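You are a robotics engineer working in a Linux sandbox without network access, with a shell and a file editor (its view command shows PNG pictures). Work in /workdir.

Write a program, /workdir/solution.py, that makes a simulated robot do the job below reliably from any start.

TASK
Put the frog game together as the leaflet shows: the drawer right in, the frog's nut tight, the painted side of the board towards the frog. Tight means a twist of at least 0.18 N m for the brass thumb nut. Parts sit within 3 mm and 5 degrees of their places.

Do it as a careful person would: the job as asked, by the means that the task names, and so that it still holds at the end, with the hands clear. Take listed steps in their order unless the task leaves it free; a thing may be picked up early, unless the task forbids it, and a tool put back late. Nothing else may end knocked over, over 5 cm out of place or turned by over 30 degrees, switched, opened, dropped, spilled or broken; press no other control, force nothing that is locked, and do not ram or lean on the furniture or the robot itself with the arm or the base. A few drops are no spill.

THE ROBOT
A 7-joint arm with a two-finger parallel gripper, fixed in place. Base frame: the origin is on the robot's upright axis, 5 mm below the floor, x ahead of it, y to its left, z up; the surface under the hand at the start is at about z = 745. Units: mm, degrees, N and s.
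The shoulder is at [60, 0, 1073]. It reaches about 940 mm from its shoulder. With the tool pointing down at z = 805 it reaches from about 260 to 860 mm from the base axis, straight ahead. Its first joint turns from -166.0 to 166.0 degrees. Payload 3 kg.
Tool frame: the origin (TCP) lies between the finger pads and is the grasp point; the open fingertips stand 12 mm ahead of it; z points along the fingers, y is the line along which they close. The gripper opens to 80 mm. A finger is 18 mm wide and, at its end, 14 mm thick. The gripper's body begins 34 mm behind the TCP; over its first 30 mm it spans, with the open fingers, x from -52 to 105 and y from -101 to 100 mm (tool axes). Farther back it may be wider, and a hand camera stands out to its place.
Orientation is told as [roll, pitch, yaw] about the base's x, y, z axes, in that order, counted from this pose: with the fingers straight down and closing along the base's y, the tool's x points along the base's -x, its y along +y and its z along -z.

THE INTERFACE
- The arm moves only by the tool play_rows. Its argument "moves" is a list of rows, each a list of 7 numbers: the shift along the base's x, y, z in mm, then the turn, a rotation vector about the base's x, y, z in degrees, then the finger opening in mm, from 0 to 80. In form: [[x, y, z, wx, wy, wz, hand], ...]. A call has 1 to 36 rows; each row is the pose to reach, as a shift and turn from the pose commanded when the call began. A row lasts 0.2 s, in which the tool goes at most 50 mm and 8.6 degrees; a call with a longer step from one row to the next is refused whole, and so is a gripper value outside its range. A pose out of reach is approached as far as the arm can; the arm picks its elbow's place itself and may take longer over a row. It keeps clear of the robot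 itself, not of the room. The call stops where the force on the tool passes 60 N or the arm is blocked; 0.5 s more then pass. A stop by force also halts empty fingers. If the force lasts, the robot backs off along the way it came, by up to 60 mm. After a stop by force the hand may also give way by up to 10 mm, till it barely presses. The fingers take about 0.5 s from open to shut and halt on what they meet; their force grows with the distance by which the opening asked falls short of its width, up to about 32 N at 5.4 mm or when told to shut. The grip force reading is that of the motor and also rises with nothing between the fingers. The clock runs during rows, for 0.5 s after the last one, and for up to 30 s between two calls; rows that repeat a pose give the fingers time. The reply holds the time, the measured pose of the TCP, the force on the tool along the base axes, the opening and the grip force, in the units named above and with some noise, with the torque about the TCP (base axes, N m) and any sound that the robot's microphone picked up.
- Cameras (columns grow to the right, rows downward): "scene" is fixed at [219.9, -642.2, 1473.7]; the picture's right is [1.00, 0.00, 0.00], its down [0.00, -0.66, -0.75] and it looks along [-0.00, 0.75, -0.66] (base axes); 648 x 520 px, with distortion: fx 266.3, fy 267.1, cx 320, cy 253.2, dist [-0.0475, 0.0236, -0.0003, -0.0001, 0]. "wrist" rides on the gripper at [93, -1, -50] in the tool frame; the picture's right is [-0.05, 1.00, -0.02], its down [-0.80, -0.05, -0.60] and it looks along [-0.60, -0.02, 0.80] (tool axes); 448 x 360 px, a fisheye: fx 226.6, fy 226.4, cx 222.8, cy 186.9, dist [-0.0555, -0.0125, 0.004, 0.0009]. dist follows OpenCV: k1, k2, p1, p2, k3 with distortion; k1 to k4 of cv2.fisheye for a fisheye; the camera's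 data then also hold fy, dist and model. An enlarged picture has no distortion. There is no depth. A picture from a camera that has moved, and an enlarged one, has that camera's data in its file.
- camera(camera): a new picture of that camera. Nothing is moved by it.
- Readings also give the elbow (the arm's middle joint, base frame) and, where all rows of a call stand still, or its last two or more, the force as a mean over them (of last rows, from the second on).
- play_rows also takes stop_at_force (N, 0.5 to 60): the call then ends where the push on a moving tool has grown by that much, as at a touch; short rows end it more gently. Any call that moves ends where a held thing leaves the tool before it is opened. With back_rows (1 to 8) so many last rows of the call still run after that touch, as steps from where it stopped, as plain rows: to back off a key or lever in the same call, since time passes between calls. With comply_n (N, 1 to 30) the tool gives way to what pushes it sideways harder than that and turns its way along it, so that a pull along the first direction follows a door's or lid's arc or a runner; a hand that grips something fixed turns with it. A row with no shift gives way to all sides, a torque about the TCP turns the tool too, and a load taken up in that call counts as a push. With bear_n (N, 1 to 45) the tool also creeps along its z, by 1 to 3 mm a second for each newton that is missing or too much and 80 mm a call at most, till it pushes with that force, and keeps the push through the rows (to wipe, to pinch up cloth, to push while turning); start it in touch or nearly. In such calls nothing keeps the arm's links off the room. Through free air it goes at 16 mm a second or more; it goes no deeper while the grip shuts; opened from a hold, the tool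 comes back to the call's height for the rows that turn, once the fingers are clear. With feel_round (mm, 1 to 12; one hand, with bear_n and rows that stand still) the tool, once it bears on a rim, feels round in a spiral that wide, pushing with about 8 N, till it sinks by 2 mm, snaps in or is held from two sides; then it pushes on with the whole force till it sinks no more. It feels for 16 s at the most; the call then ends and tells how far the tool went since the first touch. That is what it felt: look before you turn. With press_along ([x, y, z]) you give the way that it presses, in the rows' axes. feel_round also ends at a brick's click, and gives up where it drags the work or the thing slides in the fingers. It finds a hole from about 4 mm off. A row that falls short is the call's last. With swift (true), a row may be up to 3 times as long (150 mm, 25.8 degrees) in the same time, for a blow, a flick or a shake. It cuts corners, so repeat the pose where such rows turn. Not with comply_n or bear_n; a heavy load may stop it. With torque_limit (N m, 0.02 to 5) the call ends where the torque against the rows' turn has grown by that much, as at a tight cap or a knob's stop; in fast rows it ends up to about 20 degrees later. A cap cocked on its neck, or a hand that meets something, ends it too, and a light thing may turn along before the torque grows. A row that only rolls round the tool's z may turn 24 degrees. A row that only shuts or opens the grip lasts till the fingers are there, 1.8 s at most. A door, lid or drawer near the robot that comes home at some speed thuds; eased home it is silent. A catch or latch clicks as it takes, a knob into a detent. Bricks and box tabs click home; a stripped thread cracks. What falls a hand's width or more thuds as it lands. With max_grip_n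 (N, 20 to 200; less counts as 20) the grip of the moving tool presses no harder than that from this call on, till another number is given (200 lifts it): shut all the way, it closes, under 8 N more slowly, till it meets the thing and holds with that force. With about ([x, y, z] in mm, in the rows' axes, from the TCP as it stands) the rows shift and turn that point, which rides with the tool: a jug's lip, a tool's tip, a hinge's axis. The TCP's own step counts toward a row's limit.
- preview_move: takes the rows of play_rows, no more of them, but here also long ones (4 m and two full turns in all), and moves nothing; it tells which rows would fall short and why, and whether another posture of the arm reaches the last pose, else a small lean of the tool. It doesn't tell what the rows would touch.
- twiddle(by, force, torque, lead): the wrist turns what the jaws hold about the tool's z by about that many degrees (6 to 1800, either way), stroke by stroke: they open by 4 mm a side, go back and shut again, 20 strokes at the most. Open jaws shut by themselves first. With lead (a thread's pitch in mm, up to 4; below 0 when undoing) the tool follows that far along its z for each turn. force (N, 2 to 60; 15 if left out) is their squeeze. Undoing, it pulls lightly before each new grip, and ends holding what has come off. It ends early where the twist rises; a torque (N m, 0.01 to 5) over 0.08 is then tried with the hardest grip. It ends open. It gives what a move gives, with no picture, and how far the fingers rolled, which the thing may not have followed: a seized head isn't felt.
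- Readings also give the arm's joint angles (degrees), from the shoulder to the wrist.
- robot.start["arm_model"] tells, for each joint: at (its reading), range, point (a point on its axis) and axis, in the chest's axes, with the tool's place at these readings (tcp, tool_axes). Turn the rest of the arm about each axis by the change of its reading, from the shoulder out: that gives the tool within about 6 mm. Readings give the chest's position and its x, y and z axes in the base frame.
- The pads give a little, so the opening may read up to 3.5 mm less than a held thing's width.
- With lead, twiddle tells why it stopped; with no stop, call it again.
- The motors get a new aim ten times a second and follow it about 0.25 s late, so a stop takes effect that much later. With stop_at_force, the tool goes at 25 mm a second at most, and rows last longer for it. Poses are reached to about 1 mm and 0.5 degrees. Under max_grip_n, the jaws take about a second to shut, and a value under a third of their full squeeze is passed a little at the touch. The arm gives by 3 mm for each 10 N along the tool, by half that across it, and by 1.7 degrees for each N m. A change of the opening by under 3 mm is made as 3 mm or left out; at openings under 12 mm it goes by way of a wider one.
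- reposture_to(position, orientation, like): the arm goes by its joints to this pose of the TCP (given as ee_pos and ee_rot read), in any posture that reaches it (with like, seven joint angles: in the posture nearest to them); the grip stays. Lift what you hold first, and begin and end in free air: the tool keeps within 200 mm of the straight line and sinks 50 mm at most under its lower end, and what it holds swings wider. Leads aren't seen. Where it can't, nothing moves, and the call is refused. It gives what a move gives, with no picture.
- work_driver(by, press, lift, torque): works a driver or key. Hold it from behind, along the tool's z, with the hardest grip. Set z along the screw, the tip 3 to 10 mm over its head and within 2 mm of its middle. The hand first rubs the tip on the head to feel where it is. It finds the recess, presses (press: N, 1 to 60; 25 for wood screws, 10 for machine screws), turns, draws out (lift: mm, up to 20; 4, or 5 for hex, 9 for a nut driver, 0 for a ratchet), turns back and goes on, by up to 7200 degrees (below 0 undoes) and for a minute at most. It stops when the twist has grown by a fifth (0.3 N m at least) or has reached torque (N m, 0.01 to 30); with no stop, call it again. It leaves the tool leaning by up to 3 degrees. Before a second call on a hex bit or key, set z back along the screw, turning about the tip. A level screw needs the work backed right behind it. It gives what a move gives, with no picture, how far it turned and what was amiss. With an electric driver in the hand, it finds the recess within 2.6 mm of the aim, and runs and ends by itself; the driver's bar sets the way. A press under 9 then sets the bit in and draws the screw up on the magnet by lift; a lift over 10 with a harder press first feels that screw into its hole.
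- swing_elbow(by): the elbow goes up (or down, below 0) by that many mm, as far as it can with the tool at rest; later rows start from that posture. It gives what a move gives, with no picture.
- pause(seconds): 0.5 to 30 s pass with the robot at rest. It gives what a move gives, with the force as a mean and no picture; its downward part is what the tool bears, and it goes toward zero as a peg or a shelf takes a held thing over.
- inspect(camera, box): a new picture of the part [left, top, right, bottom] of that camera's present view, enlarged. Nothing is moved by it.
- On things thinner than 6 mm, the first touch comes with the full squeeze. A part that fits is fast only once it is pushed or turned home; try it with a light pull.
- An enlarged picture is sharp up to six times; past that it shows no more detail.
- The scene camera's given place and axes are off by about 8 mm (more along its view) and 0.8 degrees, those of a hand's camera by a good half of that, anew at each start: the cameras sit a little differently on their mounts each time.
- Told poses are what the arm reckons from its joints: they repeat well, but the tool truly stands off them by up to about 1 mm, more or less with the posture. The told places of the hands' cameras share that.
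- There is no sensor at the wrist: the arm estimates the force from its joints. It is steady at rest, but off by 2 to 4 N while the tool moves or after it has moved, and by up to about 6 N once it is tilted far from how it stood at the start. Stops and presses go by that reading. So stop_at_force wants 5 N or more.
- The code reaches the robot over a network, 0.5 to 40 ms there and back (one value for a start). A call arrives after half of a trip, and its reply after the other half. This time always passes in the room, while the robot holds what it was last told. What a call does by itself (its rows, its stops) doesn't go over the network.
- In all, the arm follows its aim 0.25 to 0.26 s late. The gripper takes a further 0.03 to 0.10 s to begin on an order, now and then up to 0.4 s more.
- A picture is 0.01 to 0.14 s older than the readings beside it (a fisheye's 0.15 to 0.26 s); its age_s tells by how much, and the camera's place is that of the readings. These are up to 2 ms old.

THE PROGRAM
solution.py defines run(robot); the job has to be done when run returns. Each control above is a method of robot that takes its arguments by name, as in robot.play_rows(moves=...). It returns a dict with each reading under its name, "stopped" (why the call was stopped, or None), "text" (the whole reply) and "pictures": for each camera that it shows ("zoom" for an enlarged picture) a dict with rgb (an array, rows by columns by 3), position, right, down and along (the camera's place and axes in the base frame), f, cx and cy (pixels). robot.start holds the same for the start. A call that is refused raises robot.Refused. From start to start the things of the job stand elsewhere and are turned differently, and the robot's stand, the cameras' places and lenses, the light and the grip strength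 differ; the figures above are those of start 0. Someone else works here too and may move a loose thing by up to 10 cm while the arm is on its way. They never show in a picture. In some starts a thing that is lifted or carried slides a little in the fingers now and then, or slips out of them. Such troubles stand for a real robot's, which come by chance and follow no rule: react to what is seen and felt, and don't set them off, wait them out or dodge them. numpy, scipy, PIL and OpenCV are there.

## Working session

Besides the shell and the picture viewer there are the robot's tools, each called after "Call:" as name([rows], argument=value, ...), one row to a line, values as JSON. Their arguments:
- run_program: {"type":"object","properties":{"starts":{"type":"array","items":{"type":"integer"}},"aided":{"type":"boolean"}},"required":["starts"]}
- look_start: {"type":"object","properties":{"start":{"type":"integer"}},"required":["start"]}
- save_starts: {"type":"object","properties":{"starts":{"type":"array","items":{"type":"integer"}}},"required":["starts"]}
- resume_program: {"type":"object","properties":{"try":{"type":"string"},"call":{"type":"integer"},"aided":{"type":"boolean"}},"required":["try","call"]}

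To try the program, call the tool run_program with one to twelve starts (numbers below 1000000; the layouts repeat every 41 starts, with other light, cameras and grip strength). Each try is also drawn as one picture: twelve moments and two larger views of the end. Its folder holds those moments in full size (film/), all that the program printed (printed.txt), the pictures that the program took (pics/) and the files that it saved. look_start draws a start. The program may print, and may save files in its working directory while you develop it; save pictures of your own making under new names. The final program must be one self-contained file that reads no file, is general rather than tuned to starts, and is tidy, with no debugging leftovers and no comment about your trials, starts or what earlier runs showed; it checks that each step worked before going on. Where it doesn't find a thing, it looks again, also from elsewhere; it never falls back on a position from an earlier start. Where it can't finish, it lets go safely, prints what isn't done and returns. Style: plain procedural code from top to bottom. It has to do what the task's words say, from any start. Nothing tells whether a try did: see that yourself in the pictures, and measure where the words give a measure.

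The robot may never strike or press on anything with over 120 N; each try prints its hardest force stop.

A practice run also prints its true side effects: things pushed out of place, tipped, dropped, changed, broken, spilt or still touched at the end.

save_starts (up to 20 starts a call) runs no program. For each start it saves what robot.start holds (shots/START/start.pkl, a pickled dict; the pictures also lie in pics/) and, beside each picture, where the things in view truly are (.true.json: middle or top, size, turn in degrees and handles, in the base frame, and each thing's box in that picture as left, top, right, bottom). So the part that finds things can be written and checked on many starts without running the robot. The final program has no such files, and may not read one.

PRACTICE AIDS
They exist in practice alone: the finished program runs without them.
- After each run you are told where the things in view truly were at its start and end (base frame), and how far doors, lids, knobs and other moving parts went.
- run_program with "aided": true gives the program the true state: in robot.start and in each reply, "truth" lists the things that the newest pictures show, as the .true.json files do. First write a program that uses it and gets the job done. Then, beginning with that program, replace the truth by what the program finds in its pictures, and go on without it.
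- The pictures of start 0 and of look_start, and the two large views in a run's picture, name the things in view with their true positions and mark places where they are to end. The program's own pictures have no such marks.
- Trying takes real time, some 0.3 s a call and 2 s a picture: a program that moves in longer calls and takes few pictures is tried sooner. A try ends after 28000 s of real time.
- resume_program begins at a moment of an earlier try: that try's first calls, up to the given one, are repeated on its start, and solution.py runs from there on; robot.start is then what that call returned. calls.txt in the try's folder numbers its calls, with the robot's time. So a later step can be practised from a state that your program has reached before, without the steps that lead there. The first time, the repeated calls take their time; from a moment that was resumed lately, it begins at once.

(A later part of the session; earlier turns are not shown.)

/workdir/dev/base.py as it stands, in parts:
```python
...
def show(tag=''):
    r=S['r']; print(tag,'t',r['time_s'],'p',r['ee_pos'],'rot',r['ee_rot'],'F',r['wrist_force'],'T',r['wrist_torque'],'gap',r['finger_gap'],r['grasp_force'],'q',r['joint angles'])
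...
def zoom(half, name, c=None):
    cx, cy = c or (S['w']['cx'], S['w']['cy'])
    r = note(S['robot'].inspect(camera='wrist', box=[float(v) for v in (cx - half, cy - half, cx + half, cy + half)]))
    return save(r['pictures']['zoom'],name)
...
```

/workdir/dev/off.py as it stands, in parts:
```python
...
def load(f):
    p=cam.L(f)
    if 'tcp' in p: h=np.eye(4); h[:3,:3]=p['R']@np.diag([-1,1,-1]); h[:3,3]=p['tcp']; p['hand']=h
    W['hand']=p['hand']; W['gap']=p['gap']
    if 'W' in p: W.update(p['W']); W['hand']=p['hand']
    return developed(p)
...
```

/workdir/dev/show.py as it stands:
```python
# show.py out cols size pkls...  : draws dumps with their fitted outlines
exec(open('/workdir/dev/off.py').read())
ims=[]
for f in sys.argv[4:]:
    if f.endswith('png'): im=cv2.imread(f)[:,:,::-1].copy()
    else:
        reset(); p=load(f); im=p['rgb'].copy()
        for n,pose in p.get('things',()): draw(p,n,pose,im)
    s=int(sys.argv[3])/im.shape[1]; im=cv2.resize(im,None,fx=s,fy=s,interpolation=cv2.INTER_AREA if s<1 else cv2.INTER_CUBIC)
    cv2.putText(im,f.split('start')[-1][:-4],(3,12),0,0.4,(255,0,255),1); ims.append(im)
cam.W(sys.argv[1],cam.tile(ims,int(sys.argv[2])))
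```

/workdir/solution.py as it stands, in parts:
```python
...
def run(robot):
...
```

Call:
run_program(starts=[156,157,158,159,160,161,162,163,164,165,166,167])

```text
start 156: the program ran to its end; ended at 817 s after 399 calls; force stops 0; side effects: none; picture: runs/057_start156/film.png
truly, at the start (base frame, mm): frog game case middle [542.0, 417.0, 796.0], turned -125.0 degrees; scoring drawer middle [396.0, 689.0, 756.0], turned -141.0 degrees; green frog middle [619.0, 233.0, 764.0], turned 136.0 degrees; paddle wheel middle [325.0, 472.0, 746.0], turned -32.0 degrees; painted back board middle [840.0, 388.0, 803.0], turned 175.0 degrees; brass hoop middle [694.0, 300.0, 774.0], turned 142.0 degrees; brass hoop middle [771.0, 241.0, 774.0], turned 142.0 degrees; brass thumb nut middle [746.0, 177.0, 740.0], turned -163.0 degrees; drilled block middle [733.0, 270.0, 742.0], turned -38.0 degrees
truly, at the end (base frame, mm): frog game case middle [568.0, 464.0, 796.0], turned -135.0 degrees; scoring drawer middle [557.0, 475.0, 766.0], turned -135.0 degrees; green frog middle [567.0, 440.0, 838.0], turned -135.0 degrees; paddle wheel middle [534.0, 499.0, 837.0], turned -135.0 degrees; painted back board middle [618.0, 413.0, 871.0], turned -135.0 degrees; brass hoop middle [472.0, 437.0, 830.0], turned -135.0 degrees; brass hoop middle [594.0, 560.0, 830.0], turned -135.0 degrees; brass thumb nut middle [536.0, 402.0, 818.0], turned -153.0 degrees; leaflet middle [735.0, 707.0, 864.0], turned -45.0 degrees; drilled block middle [733.0, 270.0, 742.0], turned -38.0 degrees; grooved block middle [840.0, 388.0, 746.0], turned -5.0 degrees

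start 157: the program ran to its end; ended at 1165 s after 544 calls; force stops 0; side effects: none; picture: runs/057_start157/film.png
truly, at the start (base frame, mm): frog game case middle [525.0, 230.0, 791.0], turned 49.0 degrees; scoring drawer middle [240.0, 423.0, 754.0], turned -62.0 degrees; green frog middle [558.0, 27.0, 761.0], turned 92.0 degrees; paddle wheel middle [492.0, 393.0, 745.0], turned -75.0 degrees; painted back board middle [800.0, 7.0, 797.0], turned -90.0 degrees; brass hoop middle [658.0, 44.0, 770.0], turned 116.0 degrees; brass hoop middle [697.0, -35.0, 770.0], turned 116.0 degrees; brass thumb nut middle [646.0, -73.0, 739.0], turned -121.0 degrees; leaflet middle [681.0, 450.0, 857.0], turned -50.0 degrees
truly, at the end (base frame, mm): frog game case middle [394.0, 173.0, 791.0], turned 114.0 degrees; scoring drawer middle [406.0, 179.0, 763.0], turned 114.0 degrees; green frog middle [373.0, 181.0, 828.0], turned 114.0 degrees; paddle wheel middle [434.0, 190.0, 827.0], turned -66.0 degrees; painted back board middle [334.0, 147.0, 858.0], turned 114.0 degrees; brass hoop middle [403.0, 262.0, 821.0], turned 114.0 degrees; brass hoop middle [465.0, 119.0, 821.0], turned 114.0 degrees; brass thumb nut middle [352.0, 220.0, 811.0], turned 104.0 degrees; leaflet middle [681.0, 450.0, 857.0], turned -50.0 degrees; drilled block middle [678.0, 5.0, 741.0], turned -64.0 degrees

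start 158: the program ran to its end; ended at 1975 s after 895 calls; force stops 0; side effects: rana hoop0 on the floor; picture: runs/057_start158/film.png
truly, at the start (base frame, mm): frog game case middle [518.0, 355.0, 800.0], turned 147.0 degrees; scoring drawer middle [300.0, 620.0, 761.0], turned -180.0 degrees; green frog middle [580.0, 40.0, 768.0], turned -14.0 degrees; paddle wheel middle [381.0, 270.0, 751.0], turned -23.0 degrees; painted back board middle [846.0, 206.0, 806.0], turned 120.0 degrees; brass hoop middle [685.0, 195.0, 777.0], turned 140.0 degrees; brass hoop middle [757.0, 134.0, 777.0], turned 140.0 degrees; brass thumb nut middle [650.0, 105.0, 745.0], turned -42.0 degrees; drilled block middle [721.0, 165.0, 747.0], turned -40.0 degrees
truly, at the end (base frame, mm): frog game case middle [527.0, 423.0, 800.0], turned -139.0 degrees; scoring drawer middle [518.0, 434.0, 770.0], turned -139.0 degrees; green frog middle [525.0, 399.0, 840.0], turned -139.0 degrees; paddle wheel middle [496.0, 458.0, 839.0], turned 42.0 degrees; painted back board middle [846.0, 206.0, 806.0], turned 120.0 degrees; brass hoop middle [378.0, -1074.0, 0.0], turned 122.0 degrees; brass hoop middle [559.0, 514.0, 832.0], turned -139.0 degrees; brass thumb nut middle [492.0, 364.0, 821.0], turned 130.0 degrees; leaflet middle [741.0, 596.0, 860.0], turned -41.0 degrees; drilled block middle [721.0, 165.0, 747.0], turned -39.0 degrees
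Not fitted: second hoop, board

start 159: the program ran to its end; ended at 1006 s after 475 calls; force stops 0; side effects: none; picture: runs/057_start159/film.png
truly, at the start (base frame, mm): frog game case middle [304.0, 487.0, 801.0], turned -105.0 degrees; scoring drawer middle [65.0, 689.0, 762.0], turned -30.0 degrees; green frog middle [581.0, 409.0, 770.0], turned -48.0 degrees; paddle wheel middle [340.0, 673.0, 753.0], turned 70.0 degrees; painted back board middle [714.0, 429.0, 807.0], turned 149.0 degrees; brass hoop middle [446.0, 239.0, 779.0], turned -150.0 degrees; brass hoop middle [526.0, 285.0, 779.0], turned 31.0 degrees; brass thumb nut middle [568.0, 165.0, 747.0], turned 129.0 degrees; drilled block middle [486.0, 262.0, 749.0], turned 30.0 degrees
truly, at the end (base frame, mm): frog game case middle [364.0, 419.0, 801.0], turned -130.0 degrees; scoring drawer middle [353.0, 429.0, 772.0], turned -130.0 degrees; green frog middle [365.0, 396.0, 841.0], turned -130.0 degrees; paddle wheel middle [328.0, 449.0, 839.0], turned 50.0 degrees; painted back board middle [416.0, 375.0, 872.0], turned -130.0 degrees; brass hoop middle [381.0, 512.0, 833.0], turned -130.0 degrees; brass hoop middle [275.0, 386.0, 833.0], turned 50.0 degrees; brass thumb nut middle [338.0, 357.0, 822.0], turned 155.0 degrees; drilled block middle [486.0, 262.0, 749.0], turned 30.0 degrees; leaflet middle [577.0, 738.0, 878.0], turned -31.0 degrees

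start 160: the program ran to its end; ended at 884 s after 406 calls; force stops 0; side effects: none; picture: runs/057_start160/film.png
truly, at the start (base frame, mm): frog game case middle [580.0, 358.0, 787.0], turned -142.0 degrees; scoring drawer middle [327.0, 595.0, 751.0], turned 114.0 degrees; green frog middle [628.0, 90.0, 758.0], turned -9.0 degrees; paddle wheel middle [403.0, 430.0, 743.0], turned -157.0 degrees; painted back board middle [770.0, 184.0, 793.0], turned 146.0 degrees; brass hoop middle [644.0, 195.0, 767.0], turned 141.0 degrees; brass hoop middle [710.0, 141.0, 767.0], turned 141.0 degrees; brass thumb nut middle [717.0, -22.0, 737.0], turned 92.0 degrees
truly, at the end (base frame, mm): frog game case middle [408.0, 222.0, 787.0], turned 122.0 degrees; scoring drawer middle [419.0, 229.0, 760.0], turned 122.0 degrees; green frog middle [387.0, 227.0, 824.0], turned 122.0 degrees; paddle wheel middle [444.0, 244.0, 822.0], turned 122.0 degrees; painted back board middle [354.0, 188.0, 853.0], turned 122.0 degrees; brass hoop middle [404.0, 309.0, 816.0], turned 121.0 degrees; brass hoop middle [484.0, 180.0, 816.0], turned 121.0 degrees; brass thumb nut middle [361.0, 262.0, 806.0], turned 16.0 degrees; drilled block middle [677.0, 167.0, 739.0], turned -40.0 degrees; grooved block middle [771.0, 185.0, 743.0], turned -35.0 degrees; leaflet middle [784.0, 509.0, 859.0], turned -48.0 degrees

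start 161: the program ran to its end; ended at 946 s after 448 calls; force stops 0; side effects: none; picture: runs/057_start161/film.png
truly, at the start (base frame, mm): frog game case middle [475.0, 505.0, 792.0], turned -47.0 degrees; scoring drawer middle [149.0, 624.0, 754.0], turned -94.0 degrees; green frog middle [461.0, 256.0, 761.0], turned 62.0 degrees; paddle wheel middle [305.0, 381.0, 744.0], turned -24.0 degrees; painted back board middle [738.0, 354.0, 799.0], turned 144.0 degrees; brass hoop middle [574.0, 336.0, 770.0], turned 131.0 degrees; brass hoop middle [634.0, 266.0, 770.0], turned 131.0 degrees; brass thumb nut middle [555.0, 126.0, 738.0], turned 86.0 degrees
truly, at the end (base frame, mm): frog game case middle [437.0, 516.0, 792.0], turned -127.0 degrees; scoring drawer middle [427.0, 525.0, 763.0], turned -127.0 degrees; green frog middle [440.0, 494.0, 832.0], turned -127.0 degrees; paddle wheel middle [402.0, 545.0, 830.0], turned 53.0 degrees; painted back board middle [492.0, 475.0, 863.0], turned -127.0 degrees; brass hoop middle [351.0, 479.0, 824.0], turned -127.0 degrees; brass hoop middle [450.0, 610.0, 824.0], turned -127.0 degrees; brass thumb nut middle [415.0, 453.0, 813.0], turned 32.0 degrees; leaflet middle [637.0, 699.0, 863.0], turned -36.0 degrees

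start 162: the program ran to its end; ended at 927 s after 442 calls; force stops 0; side effects: none; picture: runs/057_start162/film.png
truly, at the start (base frame, mm): frog game case middle [457.0, 355.0, 804.0], turned 74.0 degrees; scoring drawer middle [215.0, 550.0, 765.0], turned -178.0 degrees; green frog middle [596.0, 154.0, 772.0], turned 113.0 degrees; paddle wheel middle [383.0, 742.0, 755.0], turned 17.0 degrees; painted back board middle [731.0, 345.0, 810.0], turned 123.0 degrees; brass hoop middle [651.0, 289.0, 782.0], turned 126.0 degrees; brass hoop middle [705.0, 214.0, 782.0], turned 126.0 degrees; brass thumb nut middle [673.0, 124.0, 749.0], turned 75.0 degrees; drilled block middle [678.0, 252.0, 751.0], turned -54.0 degrees
truly, at the end (base frame, mm): frog game case middle [453.0, 373.0, 804.0], turned -125.0 degrees; scoring drawer middle [441.0, 381.0, 774.0], turned -125.0 degrees; green frog middle [456.0, 350.0, 844.0], turned -125.0 degrees; paddle wheel middle [414.0, 399.0, 842.0], turned -124.0 degrees; painted back board middle [510.0, 333.0, 875.0], turned -125.0 degrees; brass hoop middle [368.0, 331.0, 835.0], turned -124.0 degrees; brass hoop middle [461.0, 468.0, 835.0], turned -124.0 degrees; brass thumb nut middle [434.0, 309.0, 825.0], turned -58.0 degrees; leaflet middle [734.0, 585.0, 876.0], turned -45.0 degrees; grooved block middle [731.0, 345.0, 756.0], turned -56.0 degrees

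start 163: the program ran to its end; ended at 1112 s after 530 calls; force stops 0; side effects: none; picture: runs/057_start163/film.png
truly, at the start (base frame, mm): frog game case middle [624.0, 448.0, 800.0], turned 32.0 degrees; scoring drawer middle [456.0, 666.0, 764.0], turned 92.0 degrees; green frog middle [597.0, 188.0, 771.0], turned -87.0 degrees; paddle wheel middle [444.0, 345.0, 755.0], turned 41.0 degrees; painted back board middle [843.0, 220.0, 807.0], turned 104.0 degrees; brass hoop middle [689.0, 219.0, 780.0], turned 146.0 degrees; brass hoop middle [761.0, 170.0, 780.0], turned 146.0 degrees; brass thumb nut middle [803.0, 4.0, 750.0], turned 143.0 degrees
truly, at the end (base frame, mm): frog game case middle [665.0, 393.0, 800.0], turned -127.0 degrees; scoring drawer middle [654.0, 401.0, 773.0], turned -127.0 degrees; green frog middle [668.0, 371.0, 838.0], turned -126.0 degrees; paddle wheel middle [631.0, 419.0, 836.0], turned -126.0 degrees; painted back board middle [717.0, 354.0, 867.0], turned -127.0 degrees; brass hoop middle [584.0, 357.0, 830.0], turned -127.0 degrees; brass hoop middle [678.0, 480.0, 830.0], turned 53.0 degrees; brass thumb nut middle [645.0, 334.0, 820.0], turned 126.0 degrees; leaflet middle [803.0, 630.0, 875.0], turned -59.0 degrees; drilled block middle [726.0, 196.0, 751.0], turned -32.0 degrees; grooved block middle [852.0, 222.0, 755.0], turned -76.0 degrees

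start 164: the program ran to its end; ended at 1022 s after 476 calls; force stops 0; side effects: none; picture: runs/057_start164/film.png
truly, at the start (base frame, mm): frog game case middle [574.0, 318.0, 808.0], turned -62.0 degrees; scoring drawer middle [323.0, 625.0, 769.0], turned 159.0 degrees; green frog middle [604.0, -6.0, 776.0], turned 107.0 degrees; paddle wheel middle [471.0, 194.0, 759.0], turned -27.0 degrees; painted back board middle [835.0, 96.0, 815.0], turned 99.0 degrees; brass hoop middle [665.0, 83.0, 786.0], turned 137.0 degrees; brass hoop middle [736.0, 18.0, 786.0], turned 137.0 degrees; brass thumb nut middle [642.0, -191.0, 752.0], turned 133.0 degrees; drilled block middle [700.0, 50.0, 754.0], turned -43.0 degrees
truly, at the end (base frame, mm): frog game case middle [576.0, 311.0, 808.0], turned -64.0 degrees; scoring drawer middle [563.0, 305.0, 778.0], turned -64.0 degrees; green frog middle [599.0, 303.0, 850.0], turned -64.0 degrees; paddle wheel middle [532.0, 290.0, 848.0], turned -64.0 degrees; painted back board middle [640.0, 342.0, 882.0], turned -64.0 degrees; brass hoop middle [570.0, 214.0, 841.0], turned 116.0 degrees; brass hoop middle [495.0, 366.0, 841.0], turned -64.0 degrees; brass thumb nut middle [624.0, 261.0, 830.0], turned -32.0 degrees; leaflet middle [754.0, 500.0, 887.0], turned -55.0 degrees; drilled block middle [700.0, 50.0, 754.0], turned -43.0 degrees; grooved block middle [835.0, 96.0, 759.0], turned -81.0 degrees

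start 165: the program ran to its end; ended at 819 s after 409 calls; force stops 0; side effects: none; picture: runs/057_start165/film.png
truly, at the start (base frame, mm): frog game case middle [606.0, 215.0, 810.0], turned -39.0 degrees; scoring drawer middle [369.0, 476.0, 771.0], turned -147.0 degrees; green frog middle [650.0, -142.0, 778.0], turned -111.0 degrees; paddle wheel middle [714.0, 508.0, 761.0], turned -116.0 degrees; painted back board middle [867.0, -2.0, 817.0], turned 142.0 degrees; brass hoop middle [755.0, -29.0, 788.0], turned 102.0 degrees; brass hoop middle [774.0, -122.0, 788.0], turned 102.0 degrees; brass thumb nut middle [746.0, -188.0, 755.0], turned 3.0 degrees
truly, at the end (base frame, mm): frog game case middle [607.0, 216.0, 810.0], turned -39.0 degrees; scoring drawer middle [598.0, 204.0, 780.0], turned -39.0 degrees; green frog middle [631.0, 217.0, 851.0], turned -40.0 degrees; paddle wheel middle [578.0, 178.0, 849.0], turned 141.0 degrees; painted back board middle [652.0, 270.0, 883.0], turned -39.0 degrees; brass hoop middle [642.0, 126.0, 842.0], turned 140.0 degrees; brass hoop middle [513.0, 233.0, 842.0], turned 141.0 degrees; brass thumb nut middle [671.0, 190.0, 832.0], turned 90.0 degrees; drilled block middle [765.0, -77.0, 757.0], turned -78.0 degrees; leaflet middle [920.0, 314.0, 876.0], turned -56.0 degrees; grooved block middle [867.0, -2.0, 761.0], turned -38.0 degrees

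start 166: the program ran to its end; ended at 982 s after 474 calls; force stops 0; side effects: none; picture: runs/057_start166/film.png
truly, at the start (base frame, mm): frog game case middle [529.0, 445.0, 795.0], turned -65.0 degrees; scoring drawer middle [397.0, 758.0, 758.0], turned -144.0 degrees; green frog middle [583.0, 92.0, 765.0], turned 148.0 degrees; paddle wheel middle [680.0, 484.0, 748.0], turned 162.0 degrees; painted back board middle [800.0, 221.0, 801.0], turned 116.0 degrees; brass hoop middle [678.0, 195.0, 774.0], turned 114.0 degrees; brass hoop middle [714.0, 113.0, 774.0], turned 114.0 degrees; brass thumb nut middle [779.0, -21.0, 742.0], turned -86.0 degrees
truly, at the end (base frame, mm): frog game case middle [467.0, 485.0, 795.0], turned -67.0 degrees; scoring drawer middle [455.0, 480.0, 767.0], turned -67.0 degrees; green frog middle [488.0, 477.0, 833.0], turned -67.0 degrees; paddle wheel middle [426.0, 467.0, 832.0], turned 113.0 degrees; painted back board middle [529.0, 511.0, 863.0], turned -67.0 degrees; brass hoop middle [458.0, 395.0, 825.0], turned -67.0 degrees; brass hoop middle [395.0, 541.0, 825.0], turned -67.0 degrees; brass thumb nut middle [510.0, 436.0, 815.0], turned -83.0 degrees

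start 167: the program ran to its end; ended at 971 s after 473 calls; force stops 0; side effects: none; picture: runs/057_start167/film.png
truly, at the start (base frame, mm): frog game case middle [442.0, 356.0, 796.0], turned 83.0 degrees; scoring drawer middle [123.0, 557.0, 761.0], turned -54.0 degrees; green frog middle [598.0, 194.0, 768.0], turned 121.0 degrees; paddle wheel middle [336.0, 664.0, 752.0], turned 23.0 degrees; painted back board middle [699.0, 273.0, 802.0], turned 115.0 degrees; brass hoop middle [549.0, 102.0, 776.0], turned -13.0 degrees; brass hoop middle [466.0, 121.0, 776.0], turned -13.0 degrees; brass thumb nut middle [802.0, 154.0, 747.0], turned 58.0 degrees; leaflet middle [612.0, 606.0, 870.0], turned -47.0 degrees; drilled block middle [508.0, 111.0, 749.0], turned 167.0 degrees
truly, at the end (base frame, mm): frog game case middle [348.0, 320.0, 796.0], turned 128.0 degrees; scoring drawer middle [359.0, 328.0, 770.0], turned 127.0 degrees; green frog middle [327.0, 324.0, 833.0], turned 127.0 degrees; paddle wheel middle [383.0, 345.0, 831.0], turned -52.0 degrees; painted back board middle [299.0, 281.0, 862.0], turned 128.0 degrees; brass hoop middle [428.0, 286.0, 825.0], turned -53.0 degrees; brass hoop middle [336.0, 406.0, 825.0], turned -52.0 degrees; brass thumb nut middle [298.0, 355.0, 816.0], turned -34.0 degrees; drilled block middle [508.0, 111.0, 749.0], turned 167.0 degrees; leaflet middle [612.0, 606.0, 870.0], turned -47.0 degrees; grooved block middle [699.0, 273.0, 752.0], turned -66.0 degrees
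```

```bash
cd /workdir && cmp solution.py dev/final_057.py && cmp solution.py runs/057_start167/solution.py && echo same; cat dev/chk.py; python3 dev/chk.py <<'E'
156 568 464 796 -135 557 475 766 -135 567 440 838 -135 534 499 837 -135 618 413 871 -135 472 437 830 -135 594 560 830 -135 536 402 818 -153
157 394 173 791 114 406 179 763 114 373 181 828 114 434 190 827 -66 334 147 858 114 403 262 821 114 465 119 821 114 352 220 811 104
159 364 419 801 -130 353 429 772 -130 365 396 841 -130 328 449 839 50 416 375 872 -130 381 512 833 -130 275 386 833 50 338 357 822 155
160 408 222 787 122 419 229 760 122 387 227 824 122 444 244 822 122 354 188 853 122 404 309 816 121 484 180 816 121 361 262 806 16
161 437 516 792 -127 427 525 763 -127 440 494 832 -127 402 545 830 53 492 475 863 -127 351 479 824 -127 450 610 824 -127 415 453 813 32
162 453 373 804 -125 441 381 774 -125 456 350 844 -125 414 399 842 -124 510 333 875 -125 368 331 835 -124 461 468 835 -124 434 309 825 -58
163 665 393 800 -127 654 401 773 -127 668 371 838 -126 631 419 836 -126 717 354 867 -127 584 357 830 -127 678 480 830 53 645 334 820 126
164 576 311 808 -64 563 305 778 -64 599 303 850 -64 532 290 848 -64 640 342 882 -64 570 214 841 116 495 366 841 -64 624 261 830 -32
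165 607 216 810 -39 598 204 780 -39 631 217 851 -40 578 178 849 141 652 270 883 -39 642 126 842 140 513 233 842 141 671 190 832 90
166 467 485 795 -67 455 480 767 -67 488 477 833 -67 426 467 832 113 529 511 863 -67 458 395 825 -67 395 541 825 -67 510 436 815 -83
167 348 320 796 128 359 328 770 127 327 324 833 127 383 345 831 -52 299 281 862 128 428 286 825 -53 336 406 825 -52 298 355 816 -34
E
python3 - <<'E'
import glob,subprocess,json
fs=[]
for s in range(156,168):
    if s==158: continue
    ps=sorted(glob.glob(f'runs/057_start{s}/pics/*zoom.png'))[-9:]
    # the flattest of the last views is the check of the seated board
    fs.append(max(ps,key=lambda p: json.load(open(p[:-3]+'json'))['along'][2]))
subprocess.run(['python3','dev/show.py','/tmp/a.png','6','240']+fs)
ps=sorted(glob.glob('runs/057_start158/pics/*zoom.png')); print(' '.join(p.split('/')[-1][:3] for p in ps)[150:760])
E
```

```text
same
import numpy as np,sys
S=np.array([(0,-13.5,-28.4),(17,14.4,38.8),(0,-45,37.3),(0,67.5,69.5),(-80,-45,31),(80,-45,31),(62,20,20.5)])
for l in sys.stdin:
    n,*v=map(float,l.split()); v=np.reshape(v,(8,4)); a=np.radians(v[0,3]); R=np.array([[np.cos(a),-np.sin(a),0],[np.sin(a),np.cos(a),0],[0,0,1]])
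    d=(v[1:,:3]-v[0,:3])@R
    if d[4,0]>0: d[[4,5]]=d[[5,4]]
    k=(d*S).sum()/(S*S).sum(); y=(v[1:7,3]-v[0,3]+90)%np.array([360,360,180,360,180,180])-90
    print(int(n),round(k,2),np.linalg.norm(d-k*S,axis=1).round(1),y)
156 1.08 [1.2 1.  1.  1.6 1.  0.8 0.6] [0. 0. 0. 0. 0. 0.]
157 0.97 [0.8 2.2 0.8 0.8 1.  0.8 0.2] [0. 0. 0. 0. 0. 0.]
159 1.03 [1.2 0.9 0.7 1.4 0.5 0.8 0.8] [0. 0. 0. 0. 0. 0.]
160 0.95 [0.3 1.7 0.7 0.3 0.5 0.4 0.5] [ 0.  0.  0.  0. -1. -1.]
161 1.02 [1.2 1.9 2.2 0.6 1.1 0.7 0.2] [0. 0. 0. 0. 0. 0.]
162 1.03 [0.9 0.9 1.3 0.6 1.8 1.5 0.8] [0. 0. 1. 0. 1. 1.]
163 0.96 [0.7 2.  0.6 0.2 1.4 0.6 0.7] [0. 1. 1. 0. 0. 0.]
164 1.06 [0.4 2.1 1.  0.8 0.8 0.6 0.2] [0. 0. 0. 0. 0. 0.]
165 1.05 [1.  0.8 1.5 1.1 1.4 0.9 1.5] [ 0. -1.  0.  0. -1.  0.]
166 0.99 [0.4 2.4 0.6 0.9 0.9 1.3 0.9] [0. 0. 0. 0. 0. 0.]
167 0.94 [1.3 0.6 1.9 1.3 0.7 1.1 1.2] [-1. -1.  0.  0. -1.  0.]
5 198 202 213 216 220 222 318 320 323 326 338 340 344 346 354 356 359 362 373 375 379 381 392 394 397 400 412 415 419 422 425 428 431 434 438 441 444 457 461 464 467 470 473 477 481 484 487 489 493 495 498 500 506 510 513 516 519 522 525 528 532 535 537 541 543 546 548 554 557 560 564 567 570 573 576 579 582 584 589 591 594 596 602 605 608 611 614 617 621 624 627 630 632 636 638 641 643 649 652 655 659 662 665 669 672 675 678 680 684 686 690 692 698 701 704 707 710 713 716 719 722 726 728 732 734 737 739 745 748 751 754 757 760 764 767 770 773 775 779 781 784 786 792 795 798 801 804 807 811 814 817 820 
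```

View /tmp/a.png

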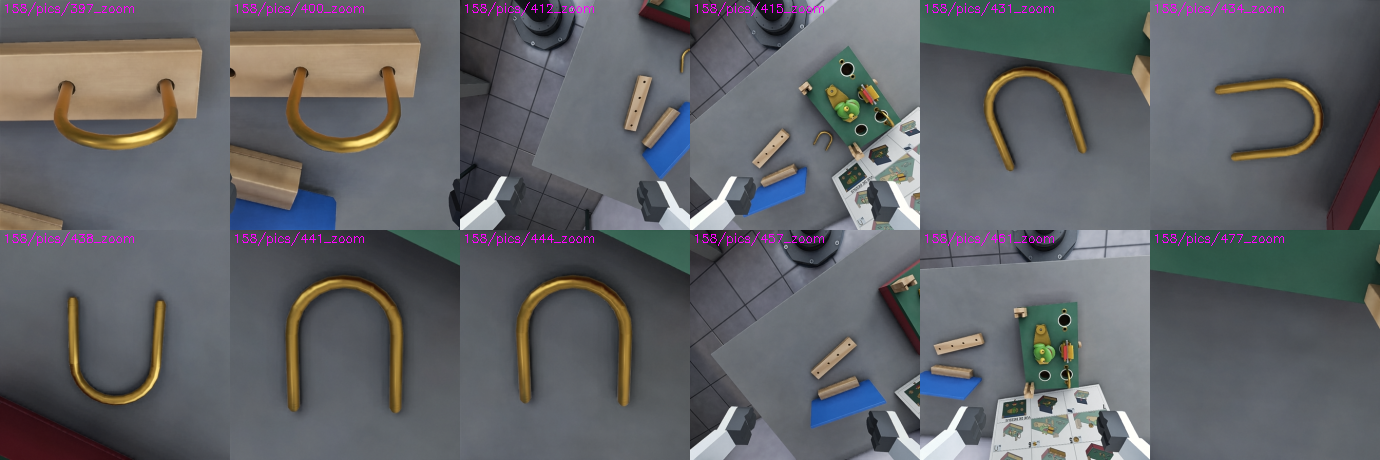

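```bash
cd /workdir && R=runs/057_start158/pics; python3 dev/show.py /tmp/a.png 6 230 $(for n in 397 400 412 415 431 434 438 441 444 457 461 477; do echo $R/${n}_zoom.png; done); cmp solution.py dev/final_057.py && python3 -m py_compile solution.py && echo final-ok; grep -nE "#" solution.py | grep -iE "start [0-9]|trial|earlier run|tried|debug" 
```

```text
final-ok
1376:# Where a part won't go in, these shifts along the hand's x and these turns are tried.
```

View /tmp/a.png

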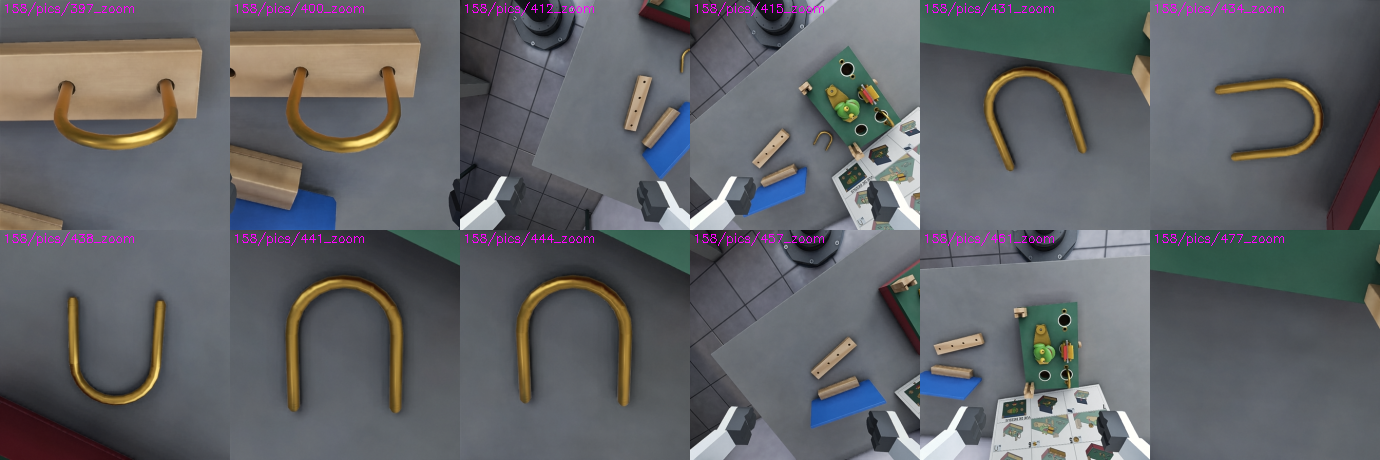

